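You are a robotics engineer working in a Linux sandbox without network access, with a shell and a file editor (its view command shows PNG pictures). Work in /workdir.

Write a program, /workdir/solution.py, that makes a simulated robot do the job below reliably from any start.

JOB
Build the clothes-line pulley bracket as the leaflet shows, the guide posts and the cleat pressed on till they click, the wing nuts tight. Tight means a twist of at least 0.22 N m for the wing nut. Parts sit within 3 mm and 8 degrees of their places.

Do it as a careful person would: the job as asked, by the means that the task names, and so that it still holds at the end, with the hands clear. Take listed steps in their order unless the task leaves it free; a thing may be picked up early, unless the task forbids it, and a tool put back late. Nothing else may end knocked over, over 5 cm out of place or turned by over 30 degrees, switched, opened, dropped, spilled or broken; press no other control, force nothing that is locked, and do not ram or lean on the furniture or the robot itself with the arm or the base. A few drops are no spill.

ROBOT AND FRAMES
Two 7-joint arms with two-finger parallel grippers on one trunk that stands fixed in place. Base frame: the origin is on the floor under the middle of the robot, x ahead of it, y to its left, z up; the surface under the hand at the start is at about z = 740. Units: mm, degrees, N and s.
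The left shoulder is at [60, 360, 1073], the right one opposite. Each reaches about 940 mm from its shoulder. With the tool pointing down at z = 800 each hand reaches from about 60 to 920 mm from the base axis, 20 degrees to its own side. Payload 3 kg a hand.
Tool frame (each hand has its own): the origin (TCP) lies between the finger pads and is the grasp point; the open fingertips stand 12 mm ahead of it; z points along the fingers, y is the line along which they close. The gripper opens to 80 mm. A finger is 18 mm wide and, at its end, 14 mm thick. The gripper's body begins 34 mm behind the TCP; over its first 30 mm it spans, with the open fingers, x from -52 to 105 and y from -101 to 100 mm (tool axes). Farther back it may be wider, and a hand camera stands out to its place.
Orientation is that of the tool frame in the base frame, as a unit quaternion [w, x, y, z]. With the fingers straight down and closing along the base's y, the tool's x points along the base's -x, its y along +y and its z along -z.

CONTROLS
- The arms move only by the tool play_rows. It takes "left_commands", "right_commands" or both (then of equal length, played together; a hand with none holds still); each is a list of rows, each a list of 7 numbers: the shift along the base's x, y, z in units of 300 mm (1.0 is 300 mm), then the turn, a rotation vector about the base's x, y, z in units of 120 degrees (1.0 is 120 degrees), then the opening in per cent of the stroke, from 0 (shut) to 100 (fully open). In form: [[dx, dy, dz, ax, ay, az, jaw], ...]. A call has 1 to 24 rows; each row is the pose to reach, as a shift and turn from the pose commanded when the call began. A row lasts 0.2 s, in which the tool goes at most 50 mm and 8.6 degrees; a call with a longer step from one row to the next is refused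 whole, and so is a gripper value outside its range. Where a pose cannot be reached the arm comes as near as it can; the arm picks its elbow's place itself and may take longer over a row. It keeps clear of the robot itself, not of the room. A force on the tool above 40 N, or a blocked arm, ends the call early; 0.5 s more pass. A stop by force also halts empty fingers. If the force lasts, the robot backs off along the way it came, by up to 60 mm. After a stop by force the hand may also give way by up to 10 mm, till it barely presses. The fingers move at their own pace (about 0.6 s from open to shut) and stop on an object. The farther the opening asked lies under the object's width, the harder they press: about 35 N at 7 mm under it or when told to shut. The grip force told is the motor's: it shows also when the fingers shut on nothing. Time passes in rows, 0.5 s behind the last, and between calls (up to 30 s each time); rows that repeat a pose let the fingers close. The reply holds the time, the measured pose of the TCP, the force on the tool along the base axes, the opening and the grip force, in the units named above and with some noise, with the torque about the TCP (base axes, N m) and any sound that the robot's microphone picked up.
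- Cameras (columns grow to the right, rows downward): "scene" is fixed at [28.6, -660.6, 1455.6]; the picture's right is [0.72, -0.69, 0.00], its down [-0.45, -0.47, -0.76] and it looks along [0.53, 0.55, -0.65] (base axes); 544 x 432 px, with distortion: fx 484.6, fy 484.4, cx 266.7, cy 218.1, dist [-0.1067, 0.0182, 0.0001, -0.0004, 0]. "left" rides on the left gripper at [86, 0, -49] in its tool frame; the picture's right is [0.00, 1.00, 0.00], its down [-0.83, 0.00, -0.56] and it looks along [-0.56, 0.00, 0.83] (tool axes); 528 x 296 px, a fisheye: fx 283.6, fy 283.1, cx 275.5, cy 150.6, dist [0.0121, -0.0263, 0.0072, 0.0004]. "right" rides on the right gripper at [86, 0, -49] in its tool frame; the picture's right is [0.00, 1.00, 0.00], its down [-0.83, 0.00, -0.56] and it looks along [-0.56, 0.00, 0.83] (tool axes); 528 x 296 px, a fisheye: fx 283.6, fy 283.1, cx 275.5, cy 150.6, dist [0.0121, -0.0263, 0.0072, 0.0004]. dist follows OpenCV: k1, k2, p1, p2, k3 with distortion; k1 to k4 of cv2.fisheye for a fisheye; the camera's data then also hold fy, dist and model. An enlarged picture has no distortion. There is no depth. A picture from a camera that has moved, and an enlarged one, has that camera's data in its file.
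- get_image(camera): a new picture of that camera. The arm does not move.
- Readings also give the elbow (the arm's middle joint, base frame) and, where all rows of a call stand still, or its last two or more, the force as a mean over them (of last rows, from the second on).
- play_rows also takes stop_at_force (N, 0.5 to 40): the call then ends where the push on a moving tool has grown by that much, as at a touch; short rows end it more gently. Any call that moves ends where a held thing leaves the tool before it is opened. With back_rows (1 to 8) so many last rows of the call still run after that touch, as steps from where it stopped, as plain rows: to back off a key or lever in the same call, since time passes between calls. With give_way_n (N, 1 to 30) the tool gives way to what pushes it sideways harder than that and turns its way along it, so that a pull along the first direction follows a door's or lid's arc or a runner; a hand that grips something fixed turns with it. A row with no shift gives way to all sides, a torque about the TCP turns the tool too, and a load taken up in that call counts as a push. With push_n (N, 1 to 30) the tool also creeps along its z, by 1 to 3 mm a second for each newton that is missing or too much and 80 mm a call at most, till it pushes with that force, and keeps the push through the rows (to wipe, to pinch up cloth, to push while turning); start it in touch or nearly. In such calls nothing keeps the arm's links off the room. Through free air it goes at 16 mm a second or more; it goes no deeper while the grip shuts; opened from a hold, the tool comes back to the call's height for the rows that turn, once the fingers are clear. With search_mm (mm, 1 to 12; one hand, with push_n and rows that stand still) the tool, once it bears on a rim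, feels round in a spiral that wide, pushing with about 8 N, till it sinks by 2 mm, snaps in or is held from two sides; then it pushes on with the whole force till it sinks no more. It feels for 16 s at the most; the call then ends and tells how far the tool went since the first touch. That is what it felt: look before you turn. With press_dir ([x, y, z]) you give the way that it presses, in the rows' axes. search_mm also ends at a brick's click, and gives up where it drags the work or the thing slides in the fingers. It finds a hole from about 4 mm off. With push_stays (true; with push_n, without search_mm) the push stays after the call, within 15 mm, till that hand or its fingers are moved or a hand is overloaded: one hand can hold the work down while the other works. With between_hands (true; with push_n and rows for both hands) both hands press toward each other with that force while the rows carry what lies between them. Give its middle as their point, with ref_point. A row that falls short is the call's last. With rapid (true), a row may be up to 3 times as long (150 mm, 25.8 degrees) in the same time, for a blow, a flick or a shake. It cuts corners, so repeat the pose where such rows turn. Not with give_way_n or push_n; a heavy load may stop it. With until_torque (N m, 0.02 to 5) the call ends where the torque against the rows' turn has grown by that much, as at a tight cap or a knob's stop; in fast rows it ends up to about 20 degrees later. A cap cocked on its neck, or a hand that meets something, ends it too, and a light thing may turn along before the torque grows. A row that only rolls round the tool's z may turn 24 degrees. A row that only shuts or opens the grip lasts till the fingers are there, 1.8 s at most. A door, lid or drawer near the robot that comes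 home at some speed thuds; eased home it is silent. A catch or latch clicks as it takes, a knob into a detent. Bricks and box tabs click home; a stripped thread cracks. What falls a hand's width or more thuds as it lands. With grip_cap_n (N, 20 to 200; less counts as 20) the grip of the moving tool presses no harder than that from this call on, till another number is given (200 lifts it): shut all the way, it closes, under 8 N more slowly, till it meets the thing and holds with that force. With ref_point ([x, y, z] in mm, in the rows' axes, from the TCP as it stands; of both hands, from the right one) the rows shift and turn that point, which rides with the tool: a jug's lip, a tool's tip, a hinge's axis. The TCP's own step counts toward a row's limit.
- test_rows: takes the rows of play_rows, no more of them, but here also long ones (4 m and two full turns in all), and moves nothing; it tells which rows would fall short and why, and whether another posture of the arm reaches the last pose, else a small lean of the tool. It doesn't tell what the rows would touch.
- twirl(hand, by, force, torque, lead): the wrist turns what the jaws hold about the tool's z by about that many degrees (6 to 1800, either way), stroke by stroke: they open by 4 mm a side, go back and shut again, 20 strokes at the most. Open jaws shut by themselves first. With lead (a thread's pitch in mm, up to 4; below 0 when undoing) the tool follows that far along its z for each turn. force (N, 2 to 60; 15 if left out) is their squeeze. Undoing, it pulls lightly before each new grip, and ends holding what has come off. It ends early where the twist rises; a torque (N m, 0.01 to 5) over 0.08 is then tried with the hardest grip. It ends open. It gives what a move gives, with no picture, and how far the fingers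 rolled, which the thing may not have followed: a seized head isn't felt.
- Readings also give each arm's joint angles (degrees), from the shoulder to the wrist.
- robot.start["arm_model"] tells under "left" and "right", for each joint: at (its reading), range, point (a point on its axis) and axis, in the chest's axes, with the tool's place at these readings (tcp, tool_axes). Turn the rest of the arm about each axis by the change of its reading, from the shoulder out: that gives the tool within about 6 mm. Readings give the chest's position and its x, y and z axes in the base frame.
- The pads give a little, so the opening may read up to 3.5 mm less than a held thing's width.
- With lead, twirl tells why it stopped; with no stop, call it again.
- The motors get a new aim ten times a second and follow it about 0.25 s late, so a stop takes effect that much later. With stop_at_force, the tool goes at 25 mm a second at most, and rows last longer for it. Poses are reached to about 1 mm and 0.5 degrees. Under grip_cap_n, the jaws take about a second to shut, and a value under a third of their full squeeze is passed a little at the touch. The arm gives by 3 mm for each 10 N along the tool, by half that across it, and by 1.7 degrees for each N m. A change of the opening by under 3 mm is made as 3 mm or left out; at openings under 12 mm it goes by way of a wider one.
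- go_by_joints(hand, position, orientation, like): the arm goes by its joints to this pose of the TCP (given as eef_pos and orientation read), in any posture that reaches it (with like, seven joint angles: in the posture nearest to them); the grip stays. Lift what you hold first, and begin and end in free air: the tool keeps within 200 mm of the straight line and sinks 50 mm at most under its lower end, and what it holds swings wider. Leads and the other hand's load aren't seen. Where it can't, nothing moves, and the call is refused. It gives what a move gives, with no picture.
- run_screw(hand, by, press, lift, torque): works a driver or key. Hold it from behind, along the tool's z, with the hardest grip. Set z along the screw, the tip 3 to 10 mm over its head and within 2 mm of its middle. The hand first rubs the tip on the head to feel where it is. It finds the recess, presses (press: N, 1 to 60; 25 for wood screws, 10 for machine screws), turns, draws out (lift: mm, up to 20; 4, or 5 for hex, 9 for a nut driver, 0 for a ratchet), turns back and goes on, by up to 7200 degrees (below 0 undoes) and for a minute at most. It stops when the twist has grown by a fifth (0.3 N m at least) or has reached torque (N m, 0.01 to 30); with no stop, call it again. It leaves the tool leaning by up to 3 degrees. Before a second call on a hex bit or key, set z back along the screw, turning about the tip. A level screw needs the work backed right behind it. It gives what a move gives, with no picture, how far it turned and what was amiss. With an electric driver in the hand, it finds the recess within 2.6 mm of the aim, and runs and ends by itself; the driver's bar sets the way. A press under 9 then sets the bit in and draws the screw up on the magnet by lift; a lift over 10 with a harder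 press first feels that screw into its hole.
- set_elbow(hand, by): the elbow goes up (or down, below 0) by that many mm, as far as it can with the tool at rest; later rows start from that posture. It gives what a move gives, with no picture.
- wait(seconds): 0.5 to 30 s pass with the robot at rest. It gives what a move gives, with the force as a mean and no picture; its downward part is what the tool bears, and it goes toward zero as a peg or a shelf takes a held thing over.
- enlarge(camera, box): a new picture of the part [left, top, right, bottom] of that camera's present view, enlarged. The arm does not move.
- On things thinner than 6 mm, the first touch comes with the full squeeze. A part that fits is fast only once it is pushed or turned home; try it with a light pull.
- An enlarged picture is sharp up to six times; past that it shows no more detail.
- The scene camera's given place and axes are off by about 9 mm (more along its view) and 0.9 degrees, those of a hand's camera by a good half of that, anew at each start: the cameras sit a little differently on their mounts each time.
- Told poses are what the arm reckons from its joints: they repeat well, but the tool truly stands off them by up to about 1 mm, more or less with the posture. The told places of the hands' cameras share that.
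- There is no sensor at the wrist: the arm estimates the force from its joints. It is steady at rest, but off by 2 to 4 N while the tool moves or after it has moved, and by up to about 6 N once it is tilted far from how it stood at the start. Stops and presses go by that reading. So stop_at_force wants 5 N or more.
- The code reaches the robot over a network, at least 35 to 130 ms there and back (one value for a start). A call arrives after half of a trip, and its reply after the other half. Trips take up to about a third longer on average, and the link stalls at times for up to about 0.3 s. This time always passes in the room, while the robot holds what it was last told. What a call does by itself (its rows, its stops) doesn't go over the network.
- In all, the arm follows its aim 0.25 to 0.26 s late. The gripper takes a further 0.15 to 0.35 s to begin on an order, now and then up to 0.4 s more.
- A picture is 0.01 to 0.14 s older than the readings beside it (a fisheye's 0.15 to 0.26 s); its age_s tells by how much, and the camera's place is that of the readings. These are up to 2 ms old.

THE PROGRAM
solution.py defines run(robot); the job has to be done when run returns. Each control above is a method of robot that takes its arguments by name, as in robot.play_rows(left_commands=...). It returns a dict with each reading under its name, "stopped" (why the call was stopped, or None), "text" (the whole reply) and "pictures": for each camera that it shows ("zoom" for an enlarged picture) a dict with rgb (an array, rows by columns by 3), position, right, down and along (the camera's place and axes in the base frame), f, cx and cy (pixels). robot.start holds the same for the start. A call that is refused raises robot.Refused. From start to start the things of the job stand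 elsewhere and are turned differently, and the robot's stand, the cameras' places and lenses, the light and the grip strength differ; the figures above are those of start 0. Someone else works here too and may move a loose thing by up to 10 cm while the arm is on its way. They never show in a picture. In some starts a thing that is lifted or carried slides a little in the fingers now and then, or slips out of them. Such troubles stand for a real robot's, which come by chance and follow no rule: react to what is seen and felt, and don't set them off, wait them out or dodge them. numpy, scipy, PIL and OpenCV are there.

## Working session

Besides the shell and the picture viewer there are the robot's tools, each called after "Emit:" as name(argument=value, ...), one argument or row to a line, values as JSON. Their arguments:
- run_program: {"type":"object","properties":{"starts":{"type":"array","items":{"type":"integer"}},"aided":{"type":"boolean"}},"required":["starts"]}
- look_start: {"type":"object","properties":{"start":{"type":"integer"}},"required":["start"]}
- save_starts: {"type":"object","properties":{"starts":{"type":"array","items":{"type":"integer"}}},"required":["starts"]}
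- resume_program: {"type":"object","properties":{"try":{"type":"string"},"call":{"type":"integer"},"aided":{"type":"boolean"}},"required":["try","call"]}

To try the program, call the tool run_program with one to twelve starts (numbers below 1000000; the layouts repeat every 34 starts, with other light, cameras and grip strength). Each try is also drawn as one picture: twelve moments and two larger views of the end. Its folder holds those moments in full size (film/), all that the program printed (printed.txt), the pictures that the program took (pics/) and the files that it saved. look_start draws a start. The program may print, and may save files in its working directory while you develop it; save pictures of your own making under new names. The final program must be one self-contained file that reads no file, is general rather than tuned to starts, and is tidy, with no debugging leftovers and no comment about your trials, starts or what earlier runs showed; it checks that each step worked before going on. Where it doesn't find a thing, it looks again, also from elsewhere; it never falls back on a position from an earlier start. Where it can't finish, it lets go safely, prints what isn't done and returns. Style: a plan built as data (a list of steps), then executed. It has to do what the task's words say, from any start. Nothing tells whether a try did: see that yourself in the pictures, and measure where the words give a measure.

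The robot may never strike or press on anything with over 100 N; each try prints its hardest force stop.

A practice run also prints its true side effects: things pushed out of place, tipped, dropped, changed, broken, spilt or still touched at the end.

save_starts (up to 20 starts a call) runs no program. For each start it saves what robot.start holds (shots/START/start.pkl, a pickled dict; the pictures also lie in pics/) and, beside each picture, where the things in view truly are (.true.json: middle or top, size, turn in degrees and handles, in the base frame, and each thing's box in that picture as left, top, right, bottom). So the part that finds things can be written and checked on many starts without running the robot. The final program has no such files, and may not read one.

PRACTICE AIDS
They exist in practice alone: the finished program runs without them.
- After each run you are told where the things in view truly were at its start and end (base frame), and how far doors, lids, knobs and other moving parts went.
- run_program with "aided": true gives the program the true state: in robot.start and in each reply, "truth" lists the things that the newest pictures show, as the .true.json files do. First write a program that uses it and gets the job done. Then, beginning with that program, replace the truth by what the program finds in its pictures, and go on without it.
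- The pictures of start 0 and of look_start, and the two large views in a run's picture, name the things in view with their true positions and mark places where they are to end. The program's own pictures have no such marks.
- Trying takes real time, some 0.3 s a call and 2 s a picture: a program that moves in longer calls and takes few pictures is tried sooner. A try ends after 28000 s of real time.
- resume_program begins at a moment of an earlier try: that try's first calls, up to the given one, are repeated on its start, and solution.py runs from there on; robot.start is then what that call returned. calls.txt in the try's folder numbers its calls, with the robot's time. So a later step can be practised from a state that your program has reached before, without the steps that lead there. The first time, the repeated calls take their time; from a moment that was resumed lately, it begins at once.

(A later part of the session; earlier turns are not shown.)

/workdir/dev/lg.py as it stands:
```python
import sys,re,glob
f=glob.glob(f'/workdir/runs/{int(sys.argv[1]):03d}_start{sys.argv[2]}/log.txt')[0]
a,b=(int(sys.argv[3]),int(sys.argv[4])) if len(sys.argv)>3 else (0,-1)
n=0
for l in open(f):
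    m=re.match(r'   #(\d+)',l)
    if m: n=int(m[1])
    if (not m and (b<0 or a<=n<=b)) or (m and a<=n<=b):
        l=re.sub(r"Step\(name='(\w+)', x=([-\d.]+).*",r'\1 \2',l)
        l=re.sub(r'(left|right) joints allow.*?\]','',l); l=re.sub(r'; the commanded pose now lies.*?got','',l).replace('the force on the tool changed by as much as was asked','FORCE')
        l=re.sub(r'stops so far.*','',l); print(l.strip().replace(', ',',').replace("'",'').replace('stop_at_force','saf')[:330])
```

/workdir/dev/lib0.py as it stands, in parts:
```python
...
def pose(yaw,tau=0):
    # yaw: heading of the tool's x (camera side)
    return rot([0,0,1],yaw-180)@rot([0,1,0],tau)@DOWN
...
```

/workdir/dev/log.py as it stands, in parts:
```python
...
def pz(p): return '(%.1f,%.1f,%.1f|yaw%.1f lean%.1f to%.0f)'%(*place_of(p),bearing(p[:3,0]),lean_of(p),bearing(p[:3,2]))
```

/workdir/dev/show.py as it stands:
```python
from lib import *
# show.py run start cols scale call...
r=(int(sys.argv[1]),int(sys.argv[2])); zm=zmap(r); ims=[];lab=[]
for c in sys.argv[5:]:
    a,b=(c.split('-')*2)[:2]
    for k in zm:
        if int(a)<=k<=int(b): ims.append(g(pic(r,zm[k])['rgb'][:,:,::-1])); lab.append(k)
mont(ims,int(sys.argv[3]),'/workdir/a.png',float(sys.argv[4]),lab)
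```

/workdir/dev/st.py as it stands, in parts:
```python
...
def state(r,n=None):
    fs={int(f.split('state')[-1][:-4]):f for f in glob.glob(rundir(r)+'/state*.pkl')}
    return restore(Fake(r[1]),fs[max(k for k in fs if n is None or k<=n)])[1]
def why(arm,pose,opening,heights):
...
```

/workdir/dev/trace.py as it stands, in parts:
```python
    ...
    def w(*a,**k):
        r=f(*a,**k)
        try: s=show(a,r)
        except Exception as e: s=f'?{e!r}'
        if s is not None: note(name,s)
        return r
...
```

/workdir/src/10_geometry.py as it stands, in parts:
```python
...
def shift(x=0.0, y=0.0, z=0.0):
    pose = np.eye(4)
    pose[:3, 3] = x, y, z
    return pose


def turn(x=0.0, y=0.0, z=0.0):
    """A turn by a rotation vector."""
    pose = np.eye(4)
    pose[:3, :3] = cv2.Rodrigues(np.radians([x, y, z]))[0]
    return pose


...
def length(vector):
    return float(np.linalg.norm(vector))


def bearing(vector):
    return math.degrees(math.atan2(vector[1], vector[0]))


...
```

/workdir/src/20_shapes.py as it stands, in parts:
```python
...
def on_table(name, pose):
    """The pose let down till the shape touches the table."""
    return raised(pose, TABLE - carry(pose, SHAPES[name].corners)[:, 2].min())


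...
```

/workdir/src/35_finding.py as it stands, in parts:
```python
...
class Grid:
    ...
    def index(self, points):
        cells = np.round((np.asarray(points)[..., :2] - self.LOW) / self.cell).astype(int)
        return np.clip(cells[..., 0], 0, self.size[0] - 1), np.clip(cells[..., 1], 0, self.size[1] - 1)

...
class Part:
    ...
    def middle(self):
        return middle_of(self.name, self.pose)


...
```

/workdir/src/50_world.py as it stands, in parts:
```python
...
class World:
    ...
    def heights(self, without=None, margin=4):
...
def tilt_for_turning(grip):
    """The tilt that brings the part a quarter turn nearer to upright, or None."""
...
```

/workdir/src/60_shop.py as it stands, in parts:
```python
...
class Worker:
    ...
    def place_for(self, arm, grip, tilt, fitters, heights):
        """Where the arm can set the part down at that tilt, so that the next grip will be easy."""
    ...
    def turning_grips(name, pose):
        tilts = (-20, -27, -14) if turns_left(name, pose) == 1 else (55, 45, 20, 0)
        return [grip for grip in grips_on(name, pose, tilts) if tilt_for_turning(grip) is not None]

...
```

```bash
cd /workdir/dev; for a in "69 230 320" "74 250 330" "78 410 440" "86 320 350" "87 148 175" "100 163 190"; do echo "== $a"; python3 lg.py 26 $a | grep -v zoom | grep -v '^#' | grep -E 'survey|measure (bush|pulley|post)|pick|put|TROUB' | cut -c1-330; done; python3 show.py 26 69 2 0.6 274 277
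```

```text
== 69 230 320
measure bush True 0.99 (401.2,-346.7,740.0|yaw0.0 lean0.0 to0)
pick right bush tilt 0 w=12.9
measure bush True 0.93 (603.4,-352.5,740.0|yaw0.0 lean0.0 to0)
measure bush True 0.98 (602.2,-353.0,740.0|yaw0.0 lean0.0 to0)
pick right bush tilt 0 w=12.9
measure bush True 0.99 (880.0,-261.7,740.0|yaw0.0 lean0.0 to0)
measure bush True 0.93 (879.3,-263.3,740.0|yaw0.0 lean0.0 to0)
TROUBLE 282 the fingers did not get the bush
survey (457.8,-12.1,740.0|yaw-78.1 lean0.3 to-82) bar:1.00@627,14/0 pulley:0.95@616,278/0 pulley:0.91@591,375/0 cleat:0.90@634,-207/90 pulley:0.89@730,217/0 nut:0.85@643,-288/90 pulley:0.85@794,402/0 nut:0.83@669,-381/90 nut:0.80@725,-195/90 nut:0.73@719,140/90 bush:0.72@885,-259/101 post:0.61@548,-575/90 cleat:0.54@1025,244/90 
measure bush True 0.99 (882.1,-260.7,740.0|yaw0.0 lean0.0 to0)
measure bush True 0.92 (880.5,-263.7,740.0|yaw0.0 lean0.0 to0)
pick right bush tilt 54 w=12.8
put (508.3,-299.9,740.0|yaw0.0 lean0.0 to0)
measure bush True 0.97 (505.1,-299.8,740.0|yaw0.0 lean0.0 to0)
== 74 250 330
measure bush True 0.92 (657.4,-260.4,740.0|yaw0.0 lean0.0 to0)
measure bush True 0.96 (656.0,-261.4,740.0|yaw0.0 lean0.0 to0)
pick right bush tilt 0 w=13.2
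measure bush True 0.97 (889.5,-145.3,740.0|yaw0.0 lean0.0 to0)
measure bush True 0.92 (891.7,-148.4,740.0|yaw0.0 lean0.0 to0)
TROUBLE 291 the fingers did not get the bush
survey (444.3,31.7,740.0|yaw-63.9 lean0.2 to31) bar:1.00@623,42/0 pulley:0.94@526,299/0 cleat:0.92@738,-188/90 pulley:0.90@631,456/0 nut:0.89@596,-260/90 pulley:0.89@723,398/0 nut:0.80@766,-278/90 pulley:0.77@458,465/0 nut:0.76@872,-248/90 post:0.76@734,-698/90 bush:0.76@890,-147/0 nut:0.75@719,146/90 post:0.72@654,-657/0 post:0
measure bush True 0.97 (891.1,-146.4,740.0|yaw0.0 lean0.0 to0)
measure bush True 0.92 (893.8,-147.8,740.0|yaw0.0 lean0.0 to0)
pick right bush tilt 54 w=19.8
put (364.4,-180.0,740.0|yaw0.0 lean0.0 to0)
measure bush True 0.98 (363.7,-179.5,740.0|yaw0.0 lean0.0 to0)
== 78 410 440
TROUBLE 413 the fingers did not get the pulley
survey (530.9,39.4,740.0|yaw-86.6 lean0.5 to-58) bar:1.00@647,50/0 nut:0.87@537,-218/90 cleat:0.86@632,-221/90 nut:0.85@722,-273/90 nut:0.83@708,126/90 pulley:0.80@655,498/0 nut:0.78@777,-218/90 post:0.65@667,-713/90 post:0.65@725,-549/90 post:0.63@511,-694/90
measure pulley True 0.89 (657.6,498.6,740.0|yaw0.0 lean0.0 to0)
measure pulley True 0.92 (656.7,498.3,740.0|yaw0.0 lean0.0 to0)
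== 86 320 350
TROUBLE 322 the fingers did not get the pulley
survey (535.5,114.3,740.0|yaw-89.2 lean0.4 to169) bar:1.00@644,97/0 cleat:0.93@745,-321/90 pulley:0.92@309,230/0 pulley:0.92@562,423/0 nut:0.86@436,117/90 nut:0.84@580,-239/90 nut:0.78@440,-45/90 pulley:0.77@824,490/0 pulley:0.75@914,400/0 post:0.74@734,-706/90 nut:0.71@662,-139/90 post:0.65@816,331/90 post:0.63@657,-666/90 post
measure pulley True 0.97 (560.7,424.2,740.0|yaw0.0 lean0.0 to0)
measure pulley True 0.98 (561.2,423.5,740.0|yaw0.0 lean0.0 to0)
pick left pulley tilt 0 w=49.5
== 87 148 175
TROUBLE 150 the fingers did not get the post
survey (546.9,-40.1,740.0|yaw-91.6 lean0.1 to94) bar:1.00@649,-90/0 pulley:0.96@444,290/0 pulley:0.93@624,252/0 pulley:0.92@743,328/0 cleat:0.89@795,-459/90 bush:0.86@386,-293/0 nut:0.85@713,-205/90 nut:0.85@520,-365/90 bush:0.82@452,-116/0 pulley:0.81@793,242/0 nut:0.79@707,-301/90 post:0.76@664,206/0 bush:0.75@764,-366/101 nut
measure post True 0.89 (671.7,199.8,747.0|yaw51.2 lean90.0 to141)
measure post True 0.95 (673.0,200.5,747.0|yaw51.6 lean90.0 to142)
== 100 163 190
TROUBLE 165 the fingers did not get the post
survey (515.1,-74.4,740.0|yaw-102.6 lean0.1 to50) bar:1.00@648,-52/0 pulley:0.96@647,384/0 pulley:0.93@414,245/0 cleat:0.88@786,-316/90 post:0.85@559,326/90 pulley:0.85@823,337/0 bush:0.84@598,-370/0 nut:0.83@641,-418/90 nut:0.83@683,-266/90 nut:0.82@489,-320/90 nut:0.81@657,-335/90 pulley:0.80@863,222/0 bush:0.78@707,-162/0 bus
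measure post True 0.94 (564.9,315.7,747.0|yaw-154.3 lean90.0 to116)
measure post True 0.89 (565.9,317.3,747.0|yaw26.2 lean90.0 to116)
```

View /workdir/a.png

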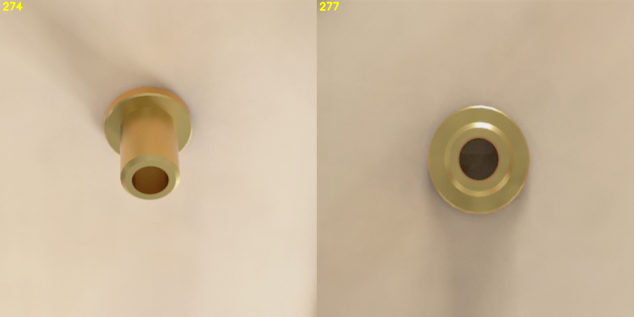

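```bash
cd /workdir/dev; python3 lg.py 26 73 560 612 | grep -v '^#' | cut -c1-250 | tail -22; python3 lg.py 26 73 666 720 | grep -v '^#' | cut -c1-330 | head -14; cat > b1x.py <<'E'
from st import *
W=state((26,73),660); w=W.world
print([(q.name,q.middle.round(),round(bearing(q.pose[:3,2]))) for q in w.loose], pz(w.leaflet))
p=min((p for p in w.loose if p.name=='nut'),key=lambda p:length(p.middle[:2]-(628,311)))
for yaw in (0,-6,6):
  p.pose=on_table('nut',shift(628,311,0)@turn(z=yaw)@turn(x=90)); h=w.heights(without=p)
  gs=W.turning_grips('nut',p.pose)
  for gr in gs:
    print(yaw,round(gr.heading),gr.tilt,tilt_for_turning(gr),[why(a,gr.pose,gr.opening,h) for a in W.arms], [W.place_for(a,gr,tilt_for_turning(gr),W.arms,h) is not None for a in W.arms])
E
python3 b1x.py
```

```text
measure bar True 0.98 (667.1,-21.9,754.0|yaw93.6 lean0.0 to0)
pick right bar tilt 0 w=24.8
in_hand bar 0.98 [-0.7,-0.5,0.8,0.0,0.0,-0.1]
measure_bracket (545.5,-0.1,740.2|yaw-89.9 lean0.2 to10)
measure_bracket (545.8,-0.4,740.4|yaw-90.4 lean0.1 to15)
measure_bracket (545.8,-0.3,740.3|yaw-90.2 lean0.1 to15)
in_hand bar 0.98 [0.1,-0.4,0.4,-0.0,0.1,-0.2]
insert foot above seat 0.1
measure_bracket (546.0,-0.2,741.1|yaw-90.0 lean0.1 to-8)
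seated bar 0.95 [0.3,0.0,-0.0,-0.1,-0.0,-0.1]
STEP nut -120.0 call 580 t 841.8
measure nut True 0.90 (646.0,189.5,748.4|yaw-27.4 lean90.0 to-117)
measure nut True 0.92 (644.7,189.9,748.4|yaw-27.4 lean90.0 to-117)
pick left nut tilt 15 w=15.0
put (627.9,310.9,748.4|yaw0.0 lean90.0 to-90)
measure nut True 0.92 (626.3,310.4,748.4|yaw-3.2 lean90.0 to-93)
measure nut True 0.94 (627.0,310.3,748.4|yaw-3.6 lean90.0 to-94)
pick left nut tilt 15 w=15.0
put (627.7,310.9,748.4|yaw0.0 lean90.0 to-90)
measure nut True 0.92 (627.5,310.2,748.4|yaw-6.2 lean90.0 to-96)
put (628.0,310.8,748.4|yaw0.0 lean90.0 to-90)
TROUBLE 666 the nut could not be made ready
survey (545.0,-0.3,740.0|yaw-90.1 lean0.1 to-8) nut:0.90@625,301/90 cleat:0.89@547,-289/90 nut:0.84@680,-227/90 nut:0.80@680,-378/90 nut:0.76@739,-2/90 cleat:0.52@1012,257/180
STEP nut -120.0 call 683 t 1015.1
measure nut True 0.92 (626.6,310.9,748.4|yaw-3.9 lean90.0 to-94)
measure nut True 0.93 (626.6,310.5,748.4|yaw-3.1 lean90.0 to-93)
pick left nut tilt 15 w=15.0
put (628.5,310.5,748.4|yaw0.0 lean90.0 to-90)
measure nut True 0.91 (628.8,309.7,748.4|yaw-7.8 lean90.0 to-98)
measure nut True 0.92 (628.8,309.9,748.4|yaw-5.7 lean90.0 to-96)
pick left nut tilt 15 w=14.6
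put (627.8,310.1,748.4|yaw0.0 lean90.0 to-90)
measure nut True 0.92 (627.3,309.8,748.4|yaw-3.4 lean90.0 to-93)
measure nut True 0.94 (627.7,309.6,748.4|yaw-2.0 lean90.0 to-92)
[('nut', array([639., 181., 748.]), -116), ('nut', array([ 680., -227.,  748.]), -25), ('nut', array([ 679., -378.,  748.]), 19), ('cleat', array([ 548., -288.,  748.]), -126), ('nut', array([739.,  -2., 748.]), 106), ('post', array([ 727., -598.,  747.]), 93)] (793.6,1.7,740.0|yaw0.1 lean0.0 to0)
0 -90 -20 59 ['OK', 'ik'] [True, True]
0 -90 -27 58 ['OK', 'ik'] [True, True]
0 -90 -14 60 ['OK', 'ik'] [True, True]
-6 -96 -20 59 ['gap-41', 'gap-41'] [True, True]
-6 -96 -27 58 ['gap-52', 'gap-52'] [True, True]
-6 -96 -14 60 ['gap-31', 'gap-31'] [True, True]
6 -84 -20 59 ['OK', 'ik'] [True, True]
6 -84 -27 58 ['OK', 'ik'] [True, True]
6 -84 -14 60 ['OK', 'ik'] [True, True]
```

```bash
cd /workdir/dev; cat > drift.py <<'E'
import sys,re,glob,numpy as np
for f in sorted(glob.glob(f'/workdir/runs/{int(sys.argv[1]):03d}_start*/log.txt')):
    last=None; ev=[]; acc={}; step=''; n=0
    for l in open(f):
        m=re.match(r'   #(\d+)',l)
        if m: n=int(m[1])
        if l.startswith('STEP'): step=' '.join(l.split()[1:3])
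        for k in ('insert','run_down','snug','firm_up'):
            if l.startswith(k): ev.append(k)
        m=re.match(r'measure_bracket \(([-\d.]+),([-\d.]+),[-\d.]+\|yaw([-\d.]+)',l)
        if m:
            c=np.array([float(x) for x in m.groups()])
            if last is not None:
                d=c-last
                if np.hypot(*d[:2])>3 or abs(d[2])>1: acc[n]=f'{step}:{"+".join(ev)}:{d[0]:.0f},{d[1]:.0f},{d[2]:.1f}'
            last=c; ev=[]
    print(f.split('/')[-2],' | '.join(f'#{k} {v}' for k,v in acc.items()))
E
python3 drift.py 26
```

```text
026_start100 
026_start69 #355 pulley -120.0::4,1,0.2 | #496 nut -120.0:insert:3,-2,0.2 | #669 nut -40.0::-4,0,0.2 | #678 nut -40.0:insert:2,-2,0.0 | #709 nut -40.0:run_down:3,-2,-0.6 | #740 nut -40.0:run_down:3,-2,-0.3 | #768 nut -40.0:snug:3,-2,-0.6 | #848 nut 40.0::-4,1,-0.2
026_start73 #1284 nut 40.0:snug:-3,-4,-0.8 | #1311 nut 40.0:snug:-4,-3,-1.2 | #1336 nut 40.0:snug:-2,-3,-0.7
026_start74 #503 nut -120.0:insert:2,3,0.1 | #576 nut -120.0:run_down:1,4,-0.9 | #676 nut -40.0::-2,-3,0.2 | #686 nut -40.0:insert:3,2,0.7 | #717 nut -40.0:run_down:2,5,-1.0 | #748 nut -40.0:run_down:1,5,0.2 | #810 nut -40.0:snug:5,4,-1.2 | #839 nut -40.0:snug:-2,5,-0.1 | #1089 nut 120.0::2,-2,-0.2
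026_start75 
026_start76 
026_start77 #603 nut -120.0:firm_up:8,1,-2.6
026_start78 #192 post 80.0:insert:0,7,-0.3 | #522 nut -120.0::-3,-2,0.1 | #1211 nut 120.0:snug:-3,-1,-0.8
026_start81 
026_start84 #776 nut -40.0:insert:-1,1,-1.1 | #807 nut -40.0:run_down:-0,4,0.4 | #838 nut -40.0:run_down:-1,3,0.0 | #866 nut -40.0:snug:-1,3,0.0 | #892 nut -40.0:snug:-2,3,0.1 | #942 nut -40.0:firm_up:-4,2,-2.8 | #1316 nut 120.0::0,-4,-0.1
026_start86 #505 nut -120.0::-1,3,0.0
026_start87 #541 nut -120.0:run_down:-0,-3,0.1 | #561 nut -120.0:run_down:0,-3,0.1
```

```bash
cd /workdir/dev; cat > nuts.py <<'E'
import sys,re,glob,numpy as np
for f in sorted(glob.glob(f'/workdir/runs/{int(sys.argv[1]):03d}_start*/log.txt')):
    out=[]; step=''; clicks=[]
    for l in open(f):
        if l.startswith('STEP'):
            step=l.split()[1]
            if step=='nut': out.append('\n   '+l.split()[2]+':')
            if step in('post','cleat'): clicks.append(step[0]+':')
        if step in('post','cleat') and l.startswith('   #') and ('snap' in l or 'click' in l): clicks[-1]+='C'
        if step in('post','cleat') and l.startswith('seated'): clicks[-1]+=l.split(',')[2].strip()+','
        if step!='nut': continue
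        if l.startswith('seated nut'):
            v=eval(l[l.index('['):]); out.append(f'h{v[2]:.1f}/{v[5]:.0f}')
        if l.startswith('run_down'): out.append('R'+l.split()[1]+('' if 'True' in l else '!'))
        if l.startswith('snug'): out.append('S'+('!' if 'True' in l else ''))
        if l.startswith('firm_up'): out.append('F='+l.split()[3])
        if l.startswith('TROUBLE'): out.append('<'+l[8:40].strip()+'>')
    print(f.split('/')[-2],' '.join(clicks),' '.join(out))
E
python3 nuts.py 26 | sed -E 's/h([0-9.-]+)\/[-0-9]+ R/\1 R/g'
```

```text
026_start100 p:1.2,C0.5, p:1.7,C0.5, p: p:1.6,C0.6, c:2.0,C1.2, 
   -120.0: 6.9 R5 3.6 R4 h1.4/148 S h0.9/134 S h0.4/132 S! h0.4/1 F=0.64 h-0.1/156 
   -40.0: 6.9 R5 4.0 R4 h1.2/157 S h0.4/144 S h0.1/150 S! h-0.1/14 F=0.59 h-0.4/172 
   40.0: 7.0 R5 4.6 R5 1.6 R1 h1.6/140 S! h0.4/170 F=0.51 h-0.1/146 
   120.0: 5.6 R5 3.8 R4 h1.3/146 S h0.1/130 S h-0.2/136 S! h-0.0/1 F=0.84 h-0.8/159
026_start69 p:1.6,C0.5, p:1.6,C0.4, p:1.6,C0.6, c:2.8,C1.2, 
   -120.0: 7.7 R5 4.8 R5 1.8 R1 h0.8/148 S! h0.3/-2 F=0.73 h0.2/153 
   -40.0: 7.1 R5 4.3 R5 h1.0/139 S h-0.2/125 S! h-0.6/-3 F=0.66 h-0.6/158 
   40.0: 6.7 R5 4.1 R5 h1.1/124 S h0.2/111 S! h-0.3/146 F=0.49 h0.1/132 F=0.69 h-0.6/124 
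   120.0: 7.4 R5 4.4 R5 h1.3/118 S h0.9/105 S! h0.5/139 F=0.57 h1.0/126
026_start73 p:2.0,C0.4, p:1.8,C0.6, p: p:1.7,C0.8, c:2.0,C0.7, 
   -120.0: <666 the nut could not be made re> 
   -120.0: <735 the nut slipped out> 
   -120.0: 6.9 R5 4.0 R4 1.7 R1 h1.1/144 S h0.4/129 S! h0.1/167 F=0.64 h-0.7/142 
   -40.0: 6.8 R5 4.1 R5 h1.1/133 S h0.6/121 S! h0.2/166 F=0.56 h0.1/140 
   40.0: 6.6 R5 3.9 R4 h1.3/152 S h-0.5/137 S h0.2/131 S! h-0.7/-2 F=0.53 h-0.8/158 
   120.0: 6.6 R5 4.3 R5 h1.2/149 S h0.0/134 S! h-0.1/173 F=0.58 h-0.3/158
026_start74 p: p:1.4,C0.5, p:1.8,C0.7, p:1.0,C0.4, c:2.5,C1.2, 
   -120.0: 7.2 R5 4.6 R5 1.8 R1 h-0.1/136 S! h0.4/165 F=0.60 h0.3/140 
   -40.0: 6.7 R5 4.3 R5 h1.0/130 S h0.4/76 S! h-0.4/1 F=0.33 h0.3/154 
   40.0: 7.2 R5 4.6 R5 h1.5/119 S h0.4/106 S! h0.6/143 F=0.60 h-0.0/129 
   120.0: 7.7 R5 4.3 R5 1.8 R1 h0.9/113 S! h0.9/136 F=0.63 h0.7/114
026_start75 p:0.8,0.0, p:1.8,C0.6, p:1.4,C0.3, c:2.1,C0.9, 
   -120.0: 7.3 R5 4.1 R5 h1.1/148 S h0.1/135 S! h0.6/1 F=0.66 h-0.0/155 
   -40.0: 6.7 R5 3.8 R4 2.0 R1 h1.1/149 S h0.5/126 S! h-0.1/170 F=0.58 h0.1/144 
   40.0: <936 the nut slipped out> 
   40.0: <983 the nut slipped out> 
   40.0: 6.5 R5 3.7 R4 h1.1/150 S h0.7/139 S h-0.3/138 S! h-0.3/175 F=0.60 h-0.3/156 
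   120.0: 6.8 R5 4.1 R5 h1.0/148 S h0.2/137 S! h0.4/-0 F=0.52 h-0.9/154
026_start76 p:0.7,C0.3, p:1.3,C0.3, p: p:1.7,C0.6, c:2.6,C1.0, 
   -120.0: 6.7 R5 3.8 R4 h0.9/147 S h0.5/132 S h-0.0/132 S! h-0.1/172 F=0.54 h-0.4/148 
   -40.0: 6.7 R5 3.9 R4 h1.5/142 S h1.0/130 S h0.2/128 S! h-0.0/170 F=0.59 h-0.2/144 
   40.0: 8.1 R5 4.4 R5 h1.3/139 S h0.9/126 S! h0.2/160 F=0.52 h0.5/143 F=0.49 h-0.0/139 
   120.0: 7.5 R5 4.6 R5 1.8 R1 h1.0/138 S! h0.6/157 F=0.55 h0.6/134
026_start77 p:C0.2, p:1.8,1.4, p:1.3,C0.4, p:C0.3, c:1.9,C1.3, 
   -120.0: 7.4 R5 5.0 R5 2.0 R1 h1.0/121 S! h0.4/148 F=0.49 h-0.2/124 
   -40.0: 7.9 R5 5.0 R5 1.7 R1 h1.1/122 S! h-0.4/157 F=0.69 h1.3/137 
   40.0: 5.9 R5 3.2 R3 h1.5/123 S h0.8/107 S h-0.1/102 S h-0.7/107 S! h-0.8/148 F=0.63 h-1.1/126 
   120.0: 6.2 R5 3.3 R3 h1.4/124 S h1.0/109 S h0.4/115 S h-0.1/110 S! h-0.8/162 F=0.69 h-1.4/137
026_start78 p:0.3,C0.0, p:0.6,C1.0, p:0.9,1.0, p:1.4,C0.4, c:2.0,C0.9, 
   -120.0: 6.7 R5 3.2 R3 2.1 R1 1.7 R1 h0.9/175 S h0.3/152 S! h0.2/10 F=0.64 h0.1/164 
   -40.0: 6.7 R5 4.1 R5 h1.2/135 S h0.1/122 S! h-0.0/163 F=0.59 h-0.1/140 
   40.0: 6.5 R5 3.8 R4 h1.3/149 S h0.5/135 S h-0.4/131 S! h-1.7/0 F=0.65 h-0.8/157 
   120.0: 7.9 R5 5.1 R5 h1.4/123 S h1.2/108 S! h-0.1/151 F=0.41 h0.7/126
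026_start81 p:1.7,C0.4, p:1.1,C0.7, p:1.6,C0.8, 
026_start84 p:0.4,C0.2, p:0.3,C0.2, p: p: p:0.1,C0.2, c:2.5,C1.1, 
   -120.0: 6.4 R5 3.9 R4 h1.3/143 S h0.7/129 S h-0.2/127 S! h-0.1/163 F=0.59 h-0.5/142 
   -40.0: 6.0 R5 4.5 R5 h1.1/157 S h-0.5/142 S! h-0.5/171 F=0.22 h-0.2/145 F=0.23 h-0.2/137 F=0.70 h-0.0/134 
   40.0: <977 the nut slipped out> 
   40.0: <1021 the nut slipped out> 
   40.0: 6.6 R5 4.1 R5 h0.7/157 S h0.0/143 S! h-0.9/13 F=0.56 h-0.6/168 
   120.0: 7.4 R5 5.0 R5 h1.5/132 S h1.2/119 S! h0.4/161 F=0.65 h0.7/137
026_start86 p:1.3,C0.6, p:1.8,C0.5, p:0.9,C0.7, c:1.6,C0.9, 
   -120.0: 6.7 R5 3.2 R3 2.2 R2 h1.0/153 S h0.8/130 S! h0.2/168 F=0.58 h-0.2/153 
   -40.0: 7.2 R5 4.6 R5 1.6 R1 h0.9/144 S! h0.5/164 F=0.59 h1.1/143 
   40.0: 7.3 R5 4.9 R5 2.0 R1 h1.3/142 S! h0.6/158 F=0.61 h0.8/138 
   120.0: 6.7 R5 4.6 R5 h1.3/154 S! h1.9/93 <1115 the nut has jammed on its w> 
   120.0: h0.1/93 S h-0.0/123 S! h0.5/175 F=0.56 h0.5/149
026_start87 p:1.3,C0.4, p:1.2,C0.4, p: p:0.8,C0.3, c:2.4,C1.1, 
   -120.0: 7.1 R5 3.4 R3 h1.6/153 2.2 R2 h-0.1/158 h0.6/165 S h1.0/153 S! h0.0/14 F=0.63 h-1.1/162 h-0.6/169 
   -40.0: 7.1 R5 4.4 R5 h1.1/155 S h0.6/142 S! h0.3/13 F=0.65 h0.4/170 
   40.0: 6.9 R5 4.7 R5 h1.3/129 S h0.9/113 S! h0.6/161 F=0.68 h0.6/135 
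   120.0: 7.6 R5 4.4 R5 1.7 R1 h1.0/124 S! h0.3/151 F=0.60 h0.5/130
```

```bash
cd /workdir/dev; for a in "75 915 1040" "84 955 1075" "73 715 737"; do echo "== $a"; python3 lg.py 26 $a | grep -v zoom | grep -E 'measure nut|pick|put|TROUB|heard|thud|in_hand|left the' | cut -c1-230; done; echo; python3 lg.py 26 75 0 100 | grep -v zoom | sed -n '/insert/,/STEP/p' | head -30 | cut -c1-200
```

```text
== 75 915 1040
measure nut True 0.90 (684.7,-377.0,748.4|yaw-51.6 lean90.0 to-142)
measure nut True 0.94 (686.2,-377.7,748.4|yaw-51.5 lean90.0 to-142)
pick right nut tilt 30 w=38.6
put (566.2,-299.5,748.4|yaw-90.0 lean90.0 to180)
measure nut True 0.92 (568.1,-300.3,748.4|yaw-91.4 lean90.0 to179)
measure nut True 0.89 (567.8,-300.7,748.4|yaw-91.6 lean90.0 to178)
#936 1298.6 r play3  p=[547.7,-300.2,889.5] F=[0.1,-1.3,-2.3] M=0.08 w=18.1 g=0.0 stopped in row 3 (right hand): the held thing left the tool; the commanded pose is now the measured one
TROUBLE 936 the nut slipped out
measure nut True 0.92 (627.6,-295.8,748.4|yaw-78.8 lean90.0 to-169)
measure nut True 0.88 (627.2,-297.3,748.4|yaw-78.6 lean90.0 to-169)
pick right nut tilt -20 w=38.3
put (508.6,-323.8,740.0|yaw120.0 lean0.0 to0)
measure nut True 0.74 (507.5,-323.3,740.0|yaw120.2 lean0.0 to0)
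measure nut True 0.77 (507.9,-324.1,740.0|yaw119.8 lean0.0 to0)
pick right nut tilt 0 w=38.6
#983 1370.1 r go_b  p=[519.4,-229.7,891.0] F=[-0.7,0.9,-1.4] M=0.1 w=16.2 g=0.1 stopped (right hand): the held thing left the tool; the commanded pose is now the measured one
TROUBLE 983 the nut slipped out
measure nut True 0.89 (443.8,-205.0,752.4|yaw-132.8 lean120.0 to137)
measure nut True 0.84 (442.8,-205.7,752.4|yaw-133.8 lean120.0 to136)
pick left nut tilt 0 w=16.5
put (360.8,-164.2,752.4|yaw155.0 lean120.0 to65)
measure nut True 0.84 (364.7,-167.0,752.4|yaw142.9 lean120.0 to53)
measure nut True 0.96 (365.9,-165.9,752.4|yaw143.6 lean120.0 to54)
pick left nut tilt 0 w=38.6
put (345.6,-93.5,748.4|yaw-150.0 lean90.0 to120)
measure nut True 0.93 (344.3,-91.2,752.4|yaw-149.7 lean120.0 to120)
measure nut True 0.93 (344.2,-90.3,752.4|yaw-149.6 lean120.0 to120)
pick left nut tilt 0 w=38.6
== 84 955 1075
measure nut True 0.87 (492.3,-296.6,748.4|yaw137.9 lean90.0 to48)
measure nut True 0.89 (495.8,-296.3,748.4|yaw138.4 lean90.0 to48)
pick right nut tilt -20 w=38.6
#977 1345.0 r go_b  p=[501.6,-290.4,880.2] F=[-0.1,-0.6,1.3] M=0.04 w=0.0 g=19.6 stopped (right hand): the held thing left the tool; the commanded pose is now the measured one heard: thud
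TROUBLE 977 the nut slipped out
measure nut True 0.89 (538.4,-323.2,748.4|yaw-131.4 lean90.0 to139)
measure nut True 0.89 (539.1,-321.8,748.4|yaw-131.0 lean90.0 to139)
pick right nut tilt -14 w=38.8
put (485.2,-300.0,740.0|yaw90.0 lean0.0 to0)
measure nut True 0.75 (486.7,-299.7,740.0|yaw90.2 lean0.0 to0)
measure nut True 0.76 (488.3,-300.4,740.0|yaw90.2 lean0.0 to0)
pick right nut tilt 0 w=38.8
#1021 1408.9 r go_b  p=[532.1,-182.5,893.5] F=[-0.7,-1.9,0.8] M=0.07 w=3.8 g=0.0 stopped (right hand): the held thing left the tool; the commanded pose is now the measured one heard: thud
TROUBLE 1021 the nut slipped out
measure nut True 0.77 (473.2,-176.6,761.0|yaw160.9 lean180.0 to71)
measure nut True 0.79 (471.9,-176.2,761.0|yaw160.6 lean180.0 to71)
pick left nut tilt -10 w=16.6
put (411.4,-204.3,761.0|yaw110.0 lean180.0 to20)
measure nut True 0.77 (411.1,-206.2,761.0|yaw113.3 lean180.0 to23)
measure nut True 0.83 (413.6,-203.9,761.0|yaw113.7 lean180.0 to24)
pick left nut tilt 45 w=39.0
put (383.9,-196.2,752.4|yaw30.0 lean120.0 to-60)
measure nut True 0.90 (381.7,-195.1,752.4|yaw29.6 lean120.0 to-60)
measure nut True 0.90 (381.3,-192.4,752.4|yaw29.5 lean120.0 to-61)
== 73 715 737
measure nut True 0.94 (627.7,309.6,748.4|yaw-2.0 lean90.0 to-92)
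pick left nut tilt 15 w=14.6
put (627.9,310.6,748.4|yaw0.0 lean90.0 to-90)
measure nut True 0.91 (627.2,310.5,748.4|yaw-1.1 lean90.0 to-91)
measure nut True 0.89 (626.8,309.5,748.4|yaw-2.1 lean90.0 to-92)
#735 1118.1 l play3  p=[626.8,289.3,889.0] F=[-0.8,0.1,-0.2] M=-0.08 w=0.0 g=27.8 stopped in row 3 (left hand): the held thing left the tool; the commanded pose is now the measured one
TROUBLE 735 the nut slipped out

insert foot above seat 3.4
#83 110.0 r play1  p=[498.3,62.9,779.9] F=[0.3,-0.8,0.1] M=0.29 w=29.2 g=0.0
#84 111.2 r play3  p=[498.1,62.6,835.2] F=[-0.3,-0.6,-1.5] M=0.19 w=29.2 g=0.1
measure_bracket (492.3,-16.7,739.8|yaw-94.5 lean0.2 to51)
seated post 1.00 [-0.2,-0.0,0.8,0.0,0.0,0.0]
#87 113.0 r play1  p=[498.1,62.5,835.0] F=[-0.3,-0.7,-1.5] M=0.19 w=0.0 g=35.8
#88 114.0 r play2  p=[498.0,62.9,800.8] F=[0.0,0.0,-0.9] M=0.2 w=0.0 g=35.5
#89 115.7 r play7 {saf: 7.0} p=[499.3,64.1,794.9] F=[0.2,-1.2,1.0] M=0.15 w=0.0 g=35.1 stopped in row 6 (right hand): FORCE
#90 117.5 r play6  p=[499.8,64.3,794.4] F=[-0.9,-0.9,12.1] M=0.2 w=0.0 g=35.0
#91 119.0 r play5  p=[499.8,64.2,794.1] F=[-4.2,-4.3,21.1] M=0.19 w=0.0 g=35.6
#92 120.4 r play4  p=[499.7,64.2,794.0] F=[-3.5,-4.2,23.3] M=0.21 w=0.0 g=35.8
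#93 122.0 r play5  p=[499.7,64.2,793.9] F=[-5.6,-6.3,30.0] M=0.21 w=0.0 g=35.2
#94 122.8 r play3  p=[500.3,65.1,793.5] F=[0.2,0.0,0.2] M=0.06 w=0.0 g=0.1 stopped in row 2 (right hand): the force on the tool passed its limit at 50 N (the readings are from after the stop); the com
#95 123.8 r play1  p=[498.2,62.3,837.7] F=[-0.4,-1.5,0.0] M=0.14 w=0.0 g=0.0
#96 125.3 r play1  p=[498.3,62.3,837.9] F=[-0.4,-1.5,-0.1] M=0.14 w=60.2 g=0.1
measure_bracket (491.9,-17.3,739.6|yaw-94.5 lean0.2 to50)
seated post 1.00 [0.1,-0.0,0.0,0.0,0.0,0.0]
STEP post 0.0 call 98 t 125.3
```

```bash
cd /workdir/runs; grep -E '^   #9[45] ' 026_start75/log.txt | cut -c100-700; ls 026_start75 | grep -v state; cd ../dev; python3 lg.py 26 78 186 250 | grep -v zoom | grep -v go_b | cut -c1-170 | head -50
```

```text
(right hand): the force on the tool passed its limit at 50 N (the readings are from after the stop); the commanded pose is now the measured one stops so far: 1, the hardest at 50 N
1, the hardest at 50 N
calls.txt
film
film.png
log.txt
pics
printed.txt
solution.py
#186 248.4 l play2  p=[539.9,-48.1,799.0] F=[-1.2,2.6,1.7] M=0.19 w=13.0 g=44.6
in_hand post 0.96 [-2.5,0.3,-1.1,-0.0,-11.6,-0.0]
#188 251.4 l play10 {saf: 7} p=[539.4,-48.3,783.2] F=[-1.7,-0.9,0.9] M=0.15 w=13.0 g=44.0 stopped in row 9 (left hand): FORCE
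#189 262.7 l play4 {push_n: 10,search_mm: 4} p=[538.1,-40.3,778.2] F=[-0.5,0.5,0.7] M=0.02 w=13.0 g=44.0 stopped in row 4 (left hand): it sank and bears again,or is held 
insert foot above seat 2.7
#190 263.9 l play1  p=[538.2,-40.4,778.3] F=[-0.6,0.8,0.9] M=0.02 w=29.2 g=0.0
#191 265.0 l play3  p=[538.1,-40.5,833.2] F=[-3.0,0.0,-1.5] M=-0.09 w=29.2 g=0.0
measure_bracket (533.9,40.0,740.8|yaw-86.7 lean0.3 to-76)
seated post 1.00 [-0.0,-0.0,0.9,0.0,0.0,0.0]
#194 266.9 l play1  p=[538.2,-40.5,833.1] F=[-2.9,0.0,-1.5] M=-0.1 w=0.0 g=33.8
#195 267.8 l play2  p=[539.1,-40.1,801.7] F=[0.7,0.3,-0.7] M=0.0 w=0.0 g=34.2
#196 269.5 l play7 {saf: 7.0} p=[539.3,-41.0,796.1] F=[0.3,0.1,2.6] M=-0.05 w=0.0 g=34.1 stopped in row 5 (left hand): FORCE
#197 271.3 l play6  p=[540.4,-41.3,795.2] F=[-0.8,-0.1,8.4] M=0.08 w=0.0 g=34.1
#198 273.1 l play6  p=[540.4,-41.2,795.0] F=[-4.0,5.1,20.1] M=0.11 w=0.0 g=34.3
#199 274.7 l play5  p=[540.5,-41.1,795.0] F=[-4.4,3.9,25.7] M=0.11 w=0.0 g=33.8
#200 276.1 l play4  p=[540.5,-41.1,794.9] F=[-3.5,3.6,28.9] M=0.1 w=0.0 g=34.5
#201 277.0 l play3  p=[541.4,-42.2,795.0] F=[0.3,0.1,4.1] M=0.04 w=10.1 g=0.1 stopped in row 2 (left hand): the force on the tool passed its limit at 51 N (the readings a
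#202 277.9 l play1  p=[538.4,-38.9,837.9] F=[-1.4,-1.7,0.3] M=-0.04 w=0.0 g=0.2
#203 279.5 l play1  p=[538.3,-38.9,837.8] F=[-0.1,-1.3,1.2] M=0.01 w=59.8 g=0.1
measure_bracket (533.7,40.6,740.4|yaw-86.6 lean0.3 to-68)
seated post 1.00 [0.1,0.0,1.0,0.0,0.0,0.0]
TROUBLE 205 the post has not clicked home
#206 281.1 l play2  p=[538.6,-38.9,889.0] F=[-1.2,0.9,-2.4] M=0.05 w=59.8 g=0.0
#208 284.1 l play1  p=[490.0,345.2,1110.1] F=[1.3,0.8,0.9] M=0.06 w=79.6 g=0.1
#212 286.8 l play1  p=[600.2,344.9,1109.9] F=[-0.5,0.4,-1.1] M=-0.02 w=79.6 g=0.0
#217 292.8 r play1  p=[490.0,-205.1,1109.9] F=[1.3,-1.1,-0.7] M=-0.06 w=79.6 g=0.1
#221 295.4 r play1  p=[600.0,-205.3,1109.9] F=[0.4,0.5,-0.3] M=0.06 w=79.6 g=0.0
survey (530.6,39.4,740.0|yaw-86.5 lean0.3 to-68) bar:1.00@646,49/0 bush:0.91@422,-257/0 pulley:0.87@719,338/0 pulley:0.86@716,233/0 pulley:0.85@714,464/0 nut:0.84@537,-21
STEP post 80.0 call 223 t 295.4
measure_bracket (533.4,41.3,740.4|yaw-86.6 lean0.4 to-68)
seated post 1.00 [-0.2,-0.3,1.4,0.0,0.0,-0.0]
#228 313.0 l play1  p=[535.4,-40.8,890.4] F=[0.1,0.9,-0.7] M=0.14 w=0.0 g=34.0
#229 314.2 l play3  p=[538.2,-38.3,801.7] F=[0.1,0.3,0.6] M=0.11 w=0.0 g=34.0
#230 315.7 l play7 {saf: 7.0} p=[538.3,-38.5,794.8] F=[-0.2,0.8,1.1] M=0.16 w=0.0 g=34.4 stopped in row 5 (left hand): FORCE
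#231 317.5 l play6  p=[538.6,-38.9,794.5] F=[-4.3,4.6,13.6] M=0.15 w=0.0 g=34.2
#232 319.1 l play5  p=[538.6,-38.9,794.4] F=[-4.2,5.1,19.0] M=0.14 w=0.0 g=34.0
#233 320.7 l play5  p=[538.5,-38.9,794.3] F=[-4.5,5.7,24.4] M=0.15 w=0.0 g=33.8
#234 322.3 l play5  p=[538.2,-38.7,793.4] F=[-5.2,3.7,29.2] M=0.17 w=0.0 g=34.0  heard: snap
#235 323.2 l play2  p=[538.3,-38.8,838.4] F=[-0.1,0.0,2.0] M=-0.08 w=0.0 g=34.5
#236 324.6 l play1  p=[538.3,-39.1,838.8] F=[-0.3,1.2,0.1] M=0.08 w=59.8 g=0.0
measure_bracket (533.6,40.6,740.6|yaw-86.6 lean0.4 to-69)
seated post 1.00 [0.0,-0.1,0.4,0.0,0.0,-0.0]
STEP bush -120.0 call 238 t 324.6
#239 326.8 l play2  p=[537.7,-38.9,889.6] F=[-0.3,0.8,-0.9] M=0.05 w=59.8 g=0.1
measure bush True 0.98 (713.5,-113.0,740.0|yaw0.0 lean0.0 to0)
measure bush True 0.97 (713.6,-112.7,740.0|yaw0.0 lean0.0 to0)
#245 337.4 r play1  p=[713.8,-113.1,889.9] F=[0.5,0.1,-0.3] M=-0.2 w=36.4 g=0.2
#246 338.8 r play4  p=[713.8,-112.8,781.6] F=[0.6,-1.1,-0.2] M=0.04 w=36.4 g=0.0
#247 341.4 r play10 {saf: 7.0} p=[713.9,-112.7,757.5] F=[0.1,-0.6,-0.3] M=0.08 w=36.4 g=0.0
#248 342.6 r play1  p=[713.7,-112.8,757.6] F=[0.1,-0.6,-0.5] M=0.08 w=13.0 g=44.1
```

```bash
cd /workdir/dev; cat > slips.py <<'E'
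import sys,re,glob,collections
# per run: number of picks by kind, slips by kind
tot=collections.Counter(); sl=collections.Counter()
for f in sorted(glob.glob('/workdir/runs/02[36]_start*/log.txt')):
    t=open(f).read(); picks=re.findall(r'^pick \w+ (\w+) tilt (-?\d+) w=([\d.]+)',t,re.M); s=re.findall(r'TROUBLE (\d+) the (\w+) (slipped out|has slid|sits badly)',t)
    slid=[(m[0],m[1]) for m in re.findall(r'^in_hand (\w+) [\d.]+ (\[.*\])',t,re.M) if abs(eval(m[1])[4])>4 or abs(eval(m[1])[2])>2]
    print(f.split('/')[-2],len(picks),s,[(a,eval(b)[2],eval(b)[4]) for a,b in slid][:8])
E
python3 slips.py
```

```text
023_start35 5 [('110', 'post', 'sits badly')] [('post', -2.3, 18.0)]
023_start38 18 [] [('post', -1.7, -5.0), ('post', -1.5, -5.8), ('post', -0.8, -6.2), ('bush', 0.4, -5.4), ('bush', -1.6, -8.3), ('bush', -1.6, -7.7), ('bush', -1.1, -5.5)]
023_start40 9 [] [('post', 0.3, -7.3)]
023_start43 20 [] []
023_start45 18 [] [('post', -0.0, 5.3)]
023_start48 16 [] [('post', 0.7, -6.4), ('post', -0.9, -5.0), ('bush', -0.9, -5.4), ('bush', -1.0, -7.3)]
023_start51 17 [] [('post', -0.7, -4.9), ('bush', -0.6, -4.2)]
023_start55 27 [] [('nut', -2.3, -3.5), ('nut', -2.3, -3.7)]
023_start58 19 [] [('bush', -0.3, -4.2), ('bush', -0.9, -7.2), ('bush', -1.0, -7.0)]
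023_start62 15 [] []
023_start63 18 [('390', 'bar', 'has slid'), ('429', 'bar', 'has slid')] [('post', -0.6, -4.1), ('post', -2.3, 13.0), ('bush', -0.8, -5.4), ('bar', 6.6, -0.2), ('bar', 3.2, -3.0), ('bar', -1.3, 4.8), ('bar', 8.2, -1.2)]
023_start66 10 [] [('bush', 0.0, -5.7)]
026_start100 28 [] [('post', -1.1, -7.3), ('post', -1.0, -7.5), ('post', -0.9, -6.5), ('post', -0.8, -7.1), ('bush', -0.4, -7.1)]
026_start69 29 [] [('post', 0.6, -6.9), ('post', 0.4, -6.7), ('post', 0.5, -8.1)]
026_start73 42 [('369', 'pulley', 'slipped out'), ('735', 'nut', 'slipped out')] [('post', -1.4, -8.6), ('post', -1.5, -8.4), ('post', -1.2, -4.4), ('post', -1.5, -4.6)]
026_start74 29 [] [('post', 0.5, -4.2)]
026_start75 38 [('286', 'bush', 'slipped out'), ('936', 'nut', 'slipped out'), ('983', 'nut', 'slipped out')] [('post', 0.4, -6.6), ('post', 0.6, -5.3), ('post', 1.6, -6.0), ('bush', -0.8, -7.0)]
026_start76 30 [('185', 'post', 'sits badly')] [('post', -1.7, 15.5)]
026_start77 28 [] [('post', -0.1, -6.0), ('post', -0.2, -7.8)]
026_start78 28 [] [('post', -0.6, -13.6), ('post', -0.9, -10.0), ('post', -1.1, -11.6), ('bush', -1.0, -5.4), ('pulley', 8.8, 3.1), ('pulley', 8.4, 1.9), ('nut', -1.0, -4.1)]
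026_start81 16 [] [('post', 0.9, 5.2), ('post', 0.6, 5.6)]
026_start84 38 [('197', 'post', 'slipped out'), ('977', 'nut', 'slipped out'), ('1021', 'nut', 'slipped out')] [('bush', -0.3, -5.7), ('nut', -2.2, -0.5)]
026_start86 27 [] [('post', -0.9, -5.1)]
026_start87 27 [] []
```

```bash
cd /workdir/dev; for s in 74 73 84; do echo "== $s"; python3 lg.py 26 $s | grep -B5 -A4 'post is not where' | cut -c1-150 | head -24; done; echo == 84; python3 lg.py 26 84 | grep -B3 -A8 'no hand can' | cut -c1-300
```

```text
== 74
STEP post -80.0 call 30 t 24.5
open_end_down lean 90 ratio 12.0
measure post True 0.96 (603.8,249.3,747.0|yaw4.8 lean90.0 to-85)
open_end_down lean 90 ratio 2.7
measure post True 0.88 (608.9,225.4,747.0|yaw4.6 lean90.0 to95)
TROUBLE 38 the post is not where it was
survey (446.0,31.9,740.0|yaw-63.4 lean0.0 to0) bar:1.00@623,45/0 pulley:0.95@631,457/0 pulley:0.95@461,467/0 pulley:0.94@526,299/0 post:0.91@604,238/9
STEP post -80.0 call 55 t 68.0
open_end_down lean 90 ratio 10.0
measure post True 0.97 (604.4,249.2,747.0|yaw4.9 lean90.0 to-85)
== 73
STEP post 80.0 call 166 t 238.8
open_end_down lean 90 ratio 3.9
measure post True 0.90 (721.4,469.7,747.0|yaw-149.4 lean90.0 to-59)
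open_end_down lean 90 ratio 62.1
measure post True 0.98 (732.2,448.3,747.0|yaw31.1 lean90.0 to121)
TROUBLE 173 the post is not where it was
survey (544.9,0.5,740.0|yaw-90.0 lean0.1 to-86) bar:1.00@665,-22/0 pulley:0.96@670,364/0 pulley:0.95@612,283/0 pulley:0.94@408,271/0 cleat:0.87@547,-2
STEP post 80.0 call 190 t 264.8
open_end_down lean 90 ratio 73.3
measure post True 0.90 (732.5,450.1,747.0|yaw-149.1 lean90.0 to121)
== 84
STEP post 80.0 call 215 t 287.3
open_end_down lean 180 ratio 1.4
measure post True 0.88 (449.2,41.9,761.0|yaw0.0 lean180.0 to-90)
open_end_down lean 0 ratio 1.2
measure post True 0.97 (449.5,44.5,740.0|yaw0.0 lean0.0 to0)
TROUBLE 221 the post is not where it was
survey (552.7,5.0,740.0|yaw-91.4 lean0.2 to44) bar:1.00@648,-2/0 pulley:0.94@637,315/0 pulley:0.94@470,416/0 pulley:0.91@754,336/0 bush:0.91@415,-354/
STEP post 80.0 call 238 t 318.7
open_end_down lean 0 ratio 6.3
measure post True 0.89 (447.2,43.4,740.0|yaw0.0 lean0.0 to0)
== 84
seated pulley 0.94 [0.0,0.0,0.2,0.0,0.0,0.0]
STEP pulley 40.0 call 410 t 540.6
measure pulley True 0.96 (892.5,277.6,740.0|yaw0.0 lean0.0 to0)
TROUBLE 413 no hand can take the pulley
survey (552.3,4.6,740.0|yaw-91.4 lean0.1 to-141) bar:1.00@648,-1/0 pulley:0.96@470,416/0 nut:0.91@498,-288/90 cleat:0.89@601,-254/90 nut:0.80@733,-58/90 nut:0.80@711,-195/90 nut:0.73@840,-383/90 pulley:0.72@878,277/90
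STEP pulley 40.0 call 430 t 561.4
measure pulley True 0.93 (472.3,416.9,740.0|yaw0.0 lean0.0 to0)
measure pulley True 0.93 (472.3,417.2,740.0|yaw0.0 lean0.0 to0)
pick left pulley tilt 0 w=51.0
in_hand pulley 0.96 [-0.1,0.1,-0.1,0.0,0.1,0.0]
measure_bracket (554.2,7.3,740.6|yaw-91.5 lean0.1 to-148)
measure_bracket (553.9,7.3,740.0|yaw-91.5 lean0.1 to-138)
```

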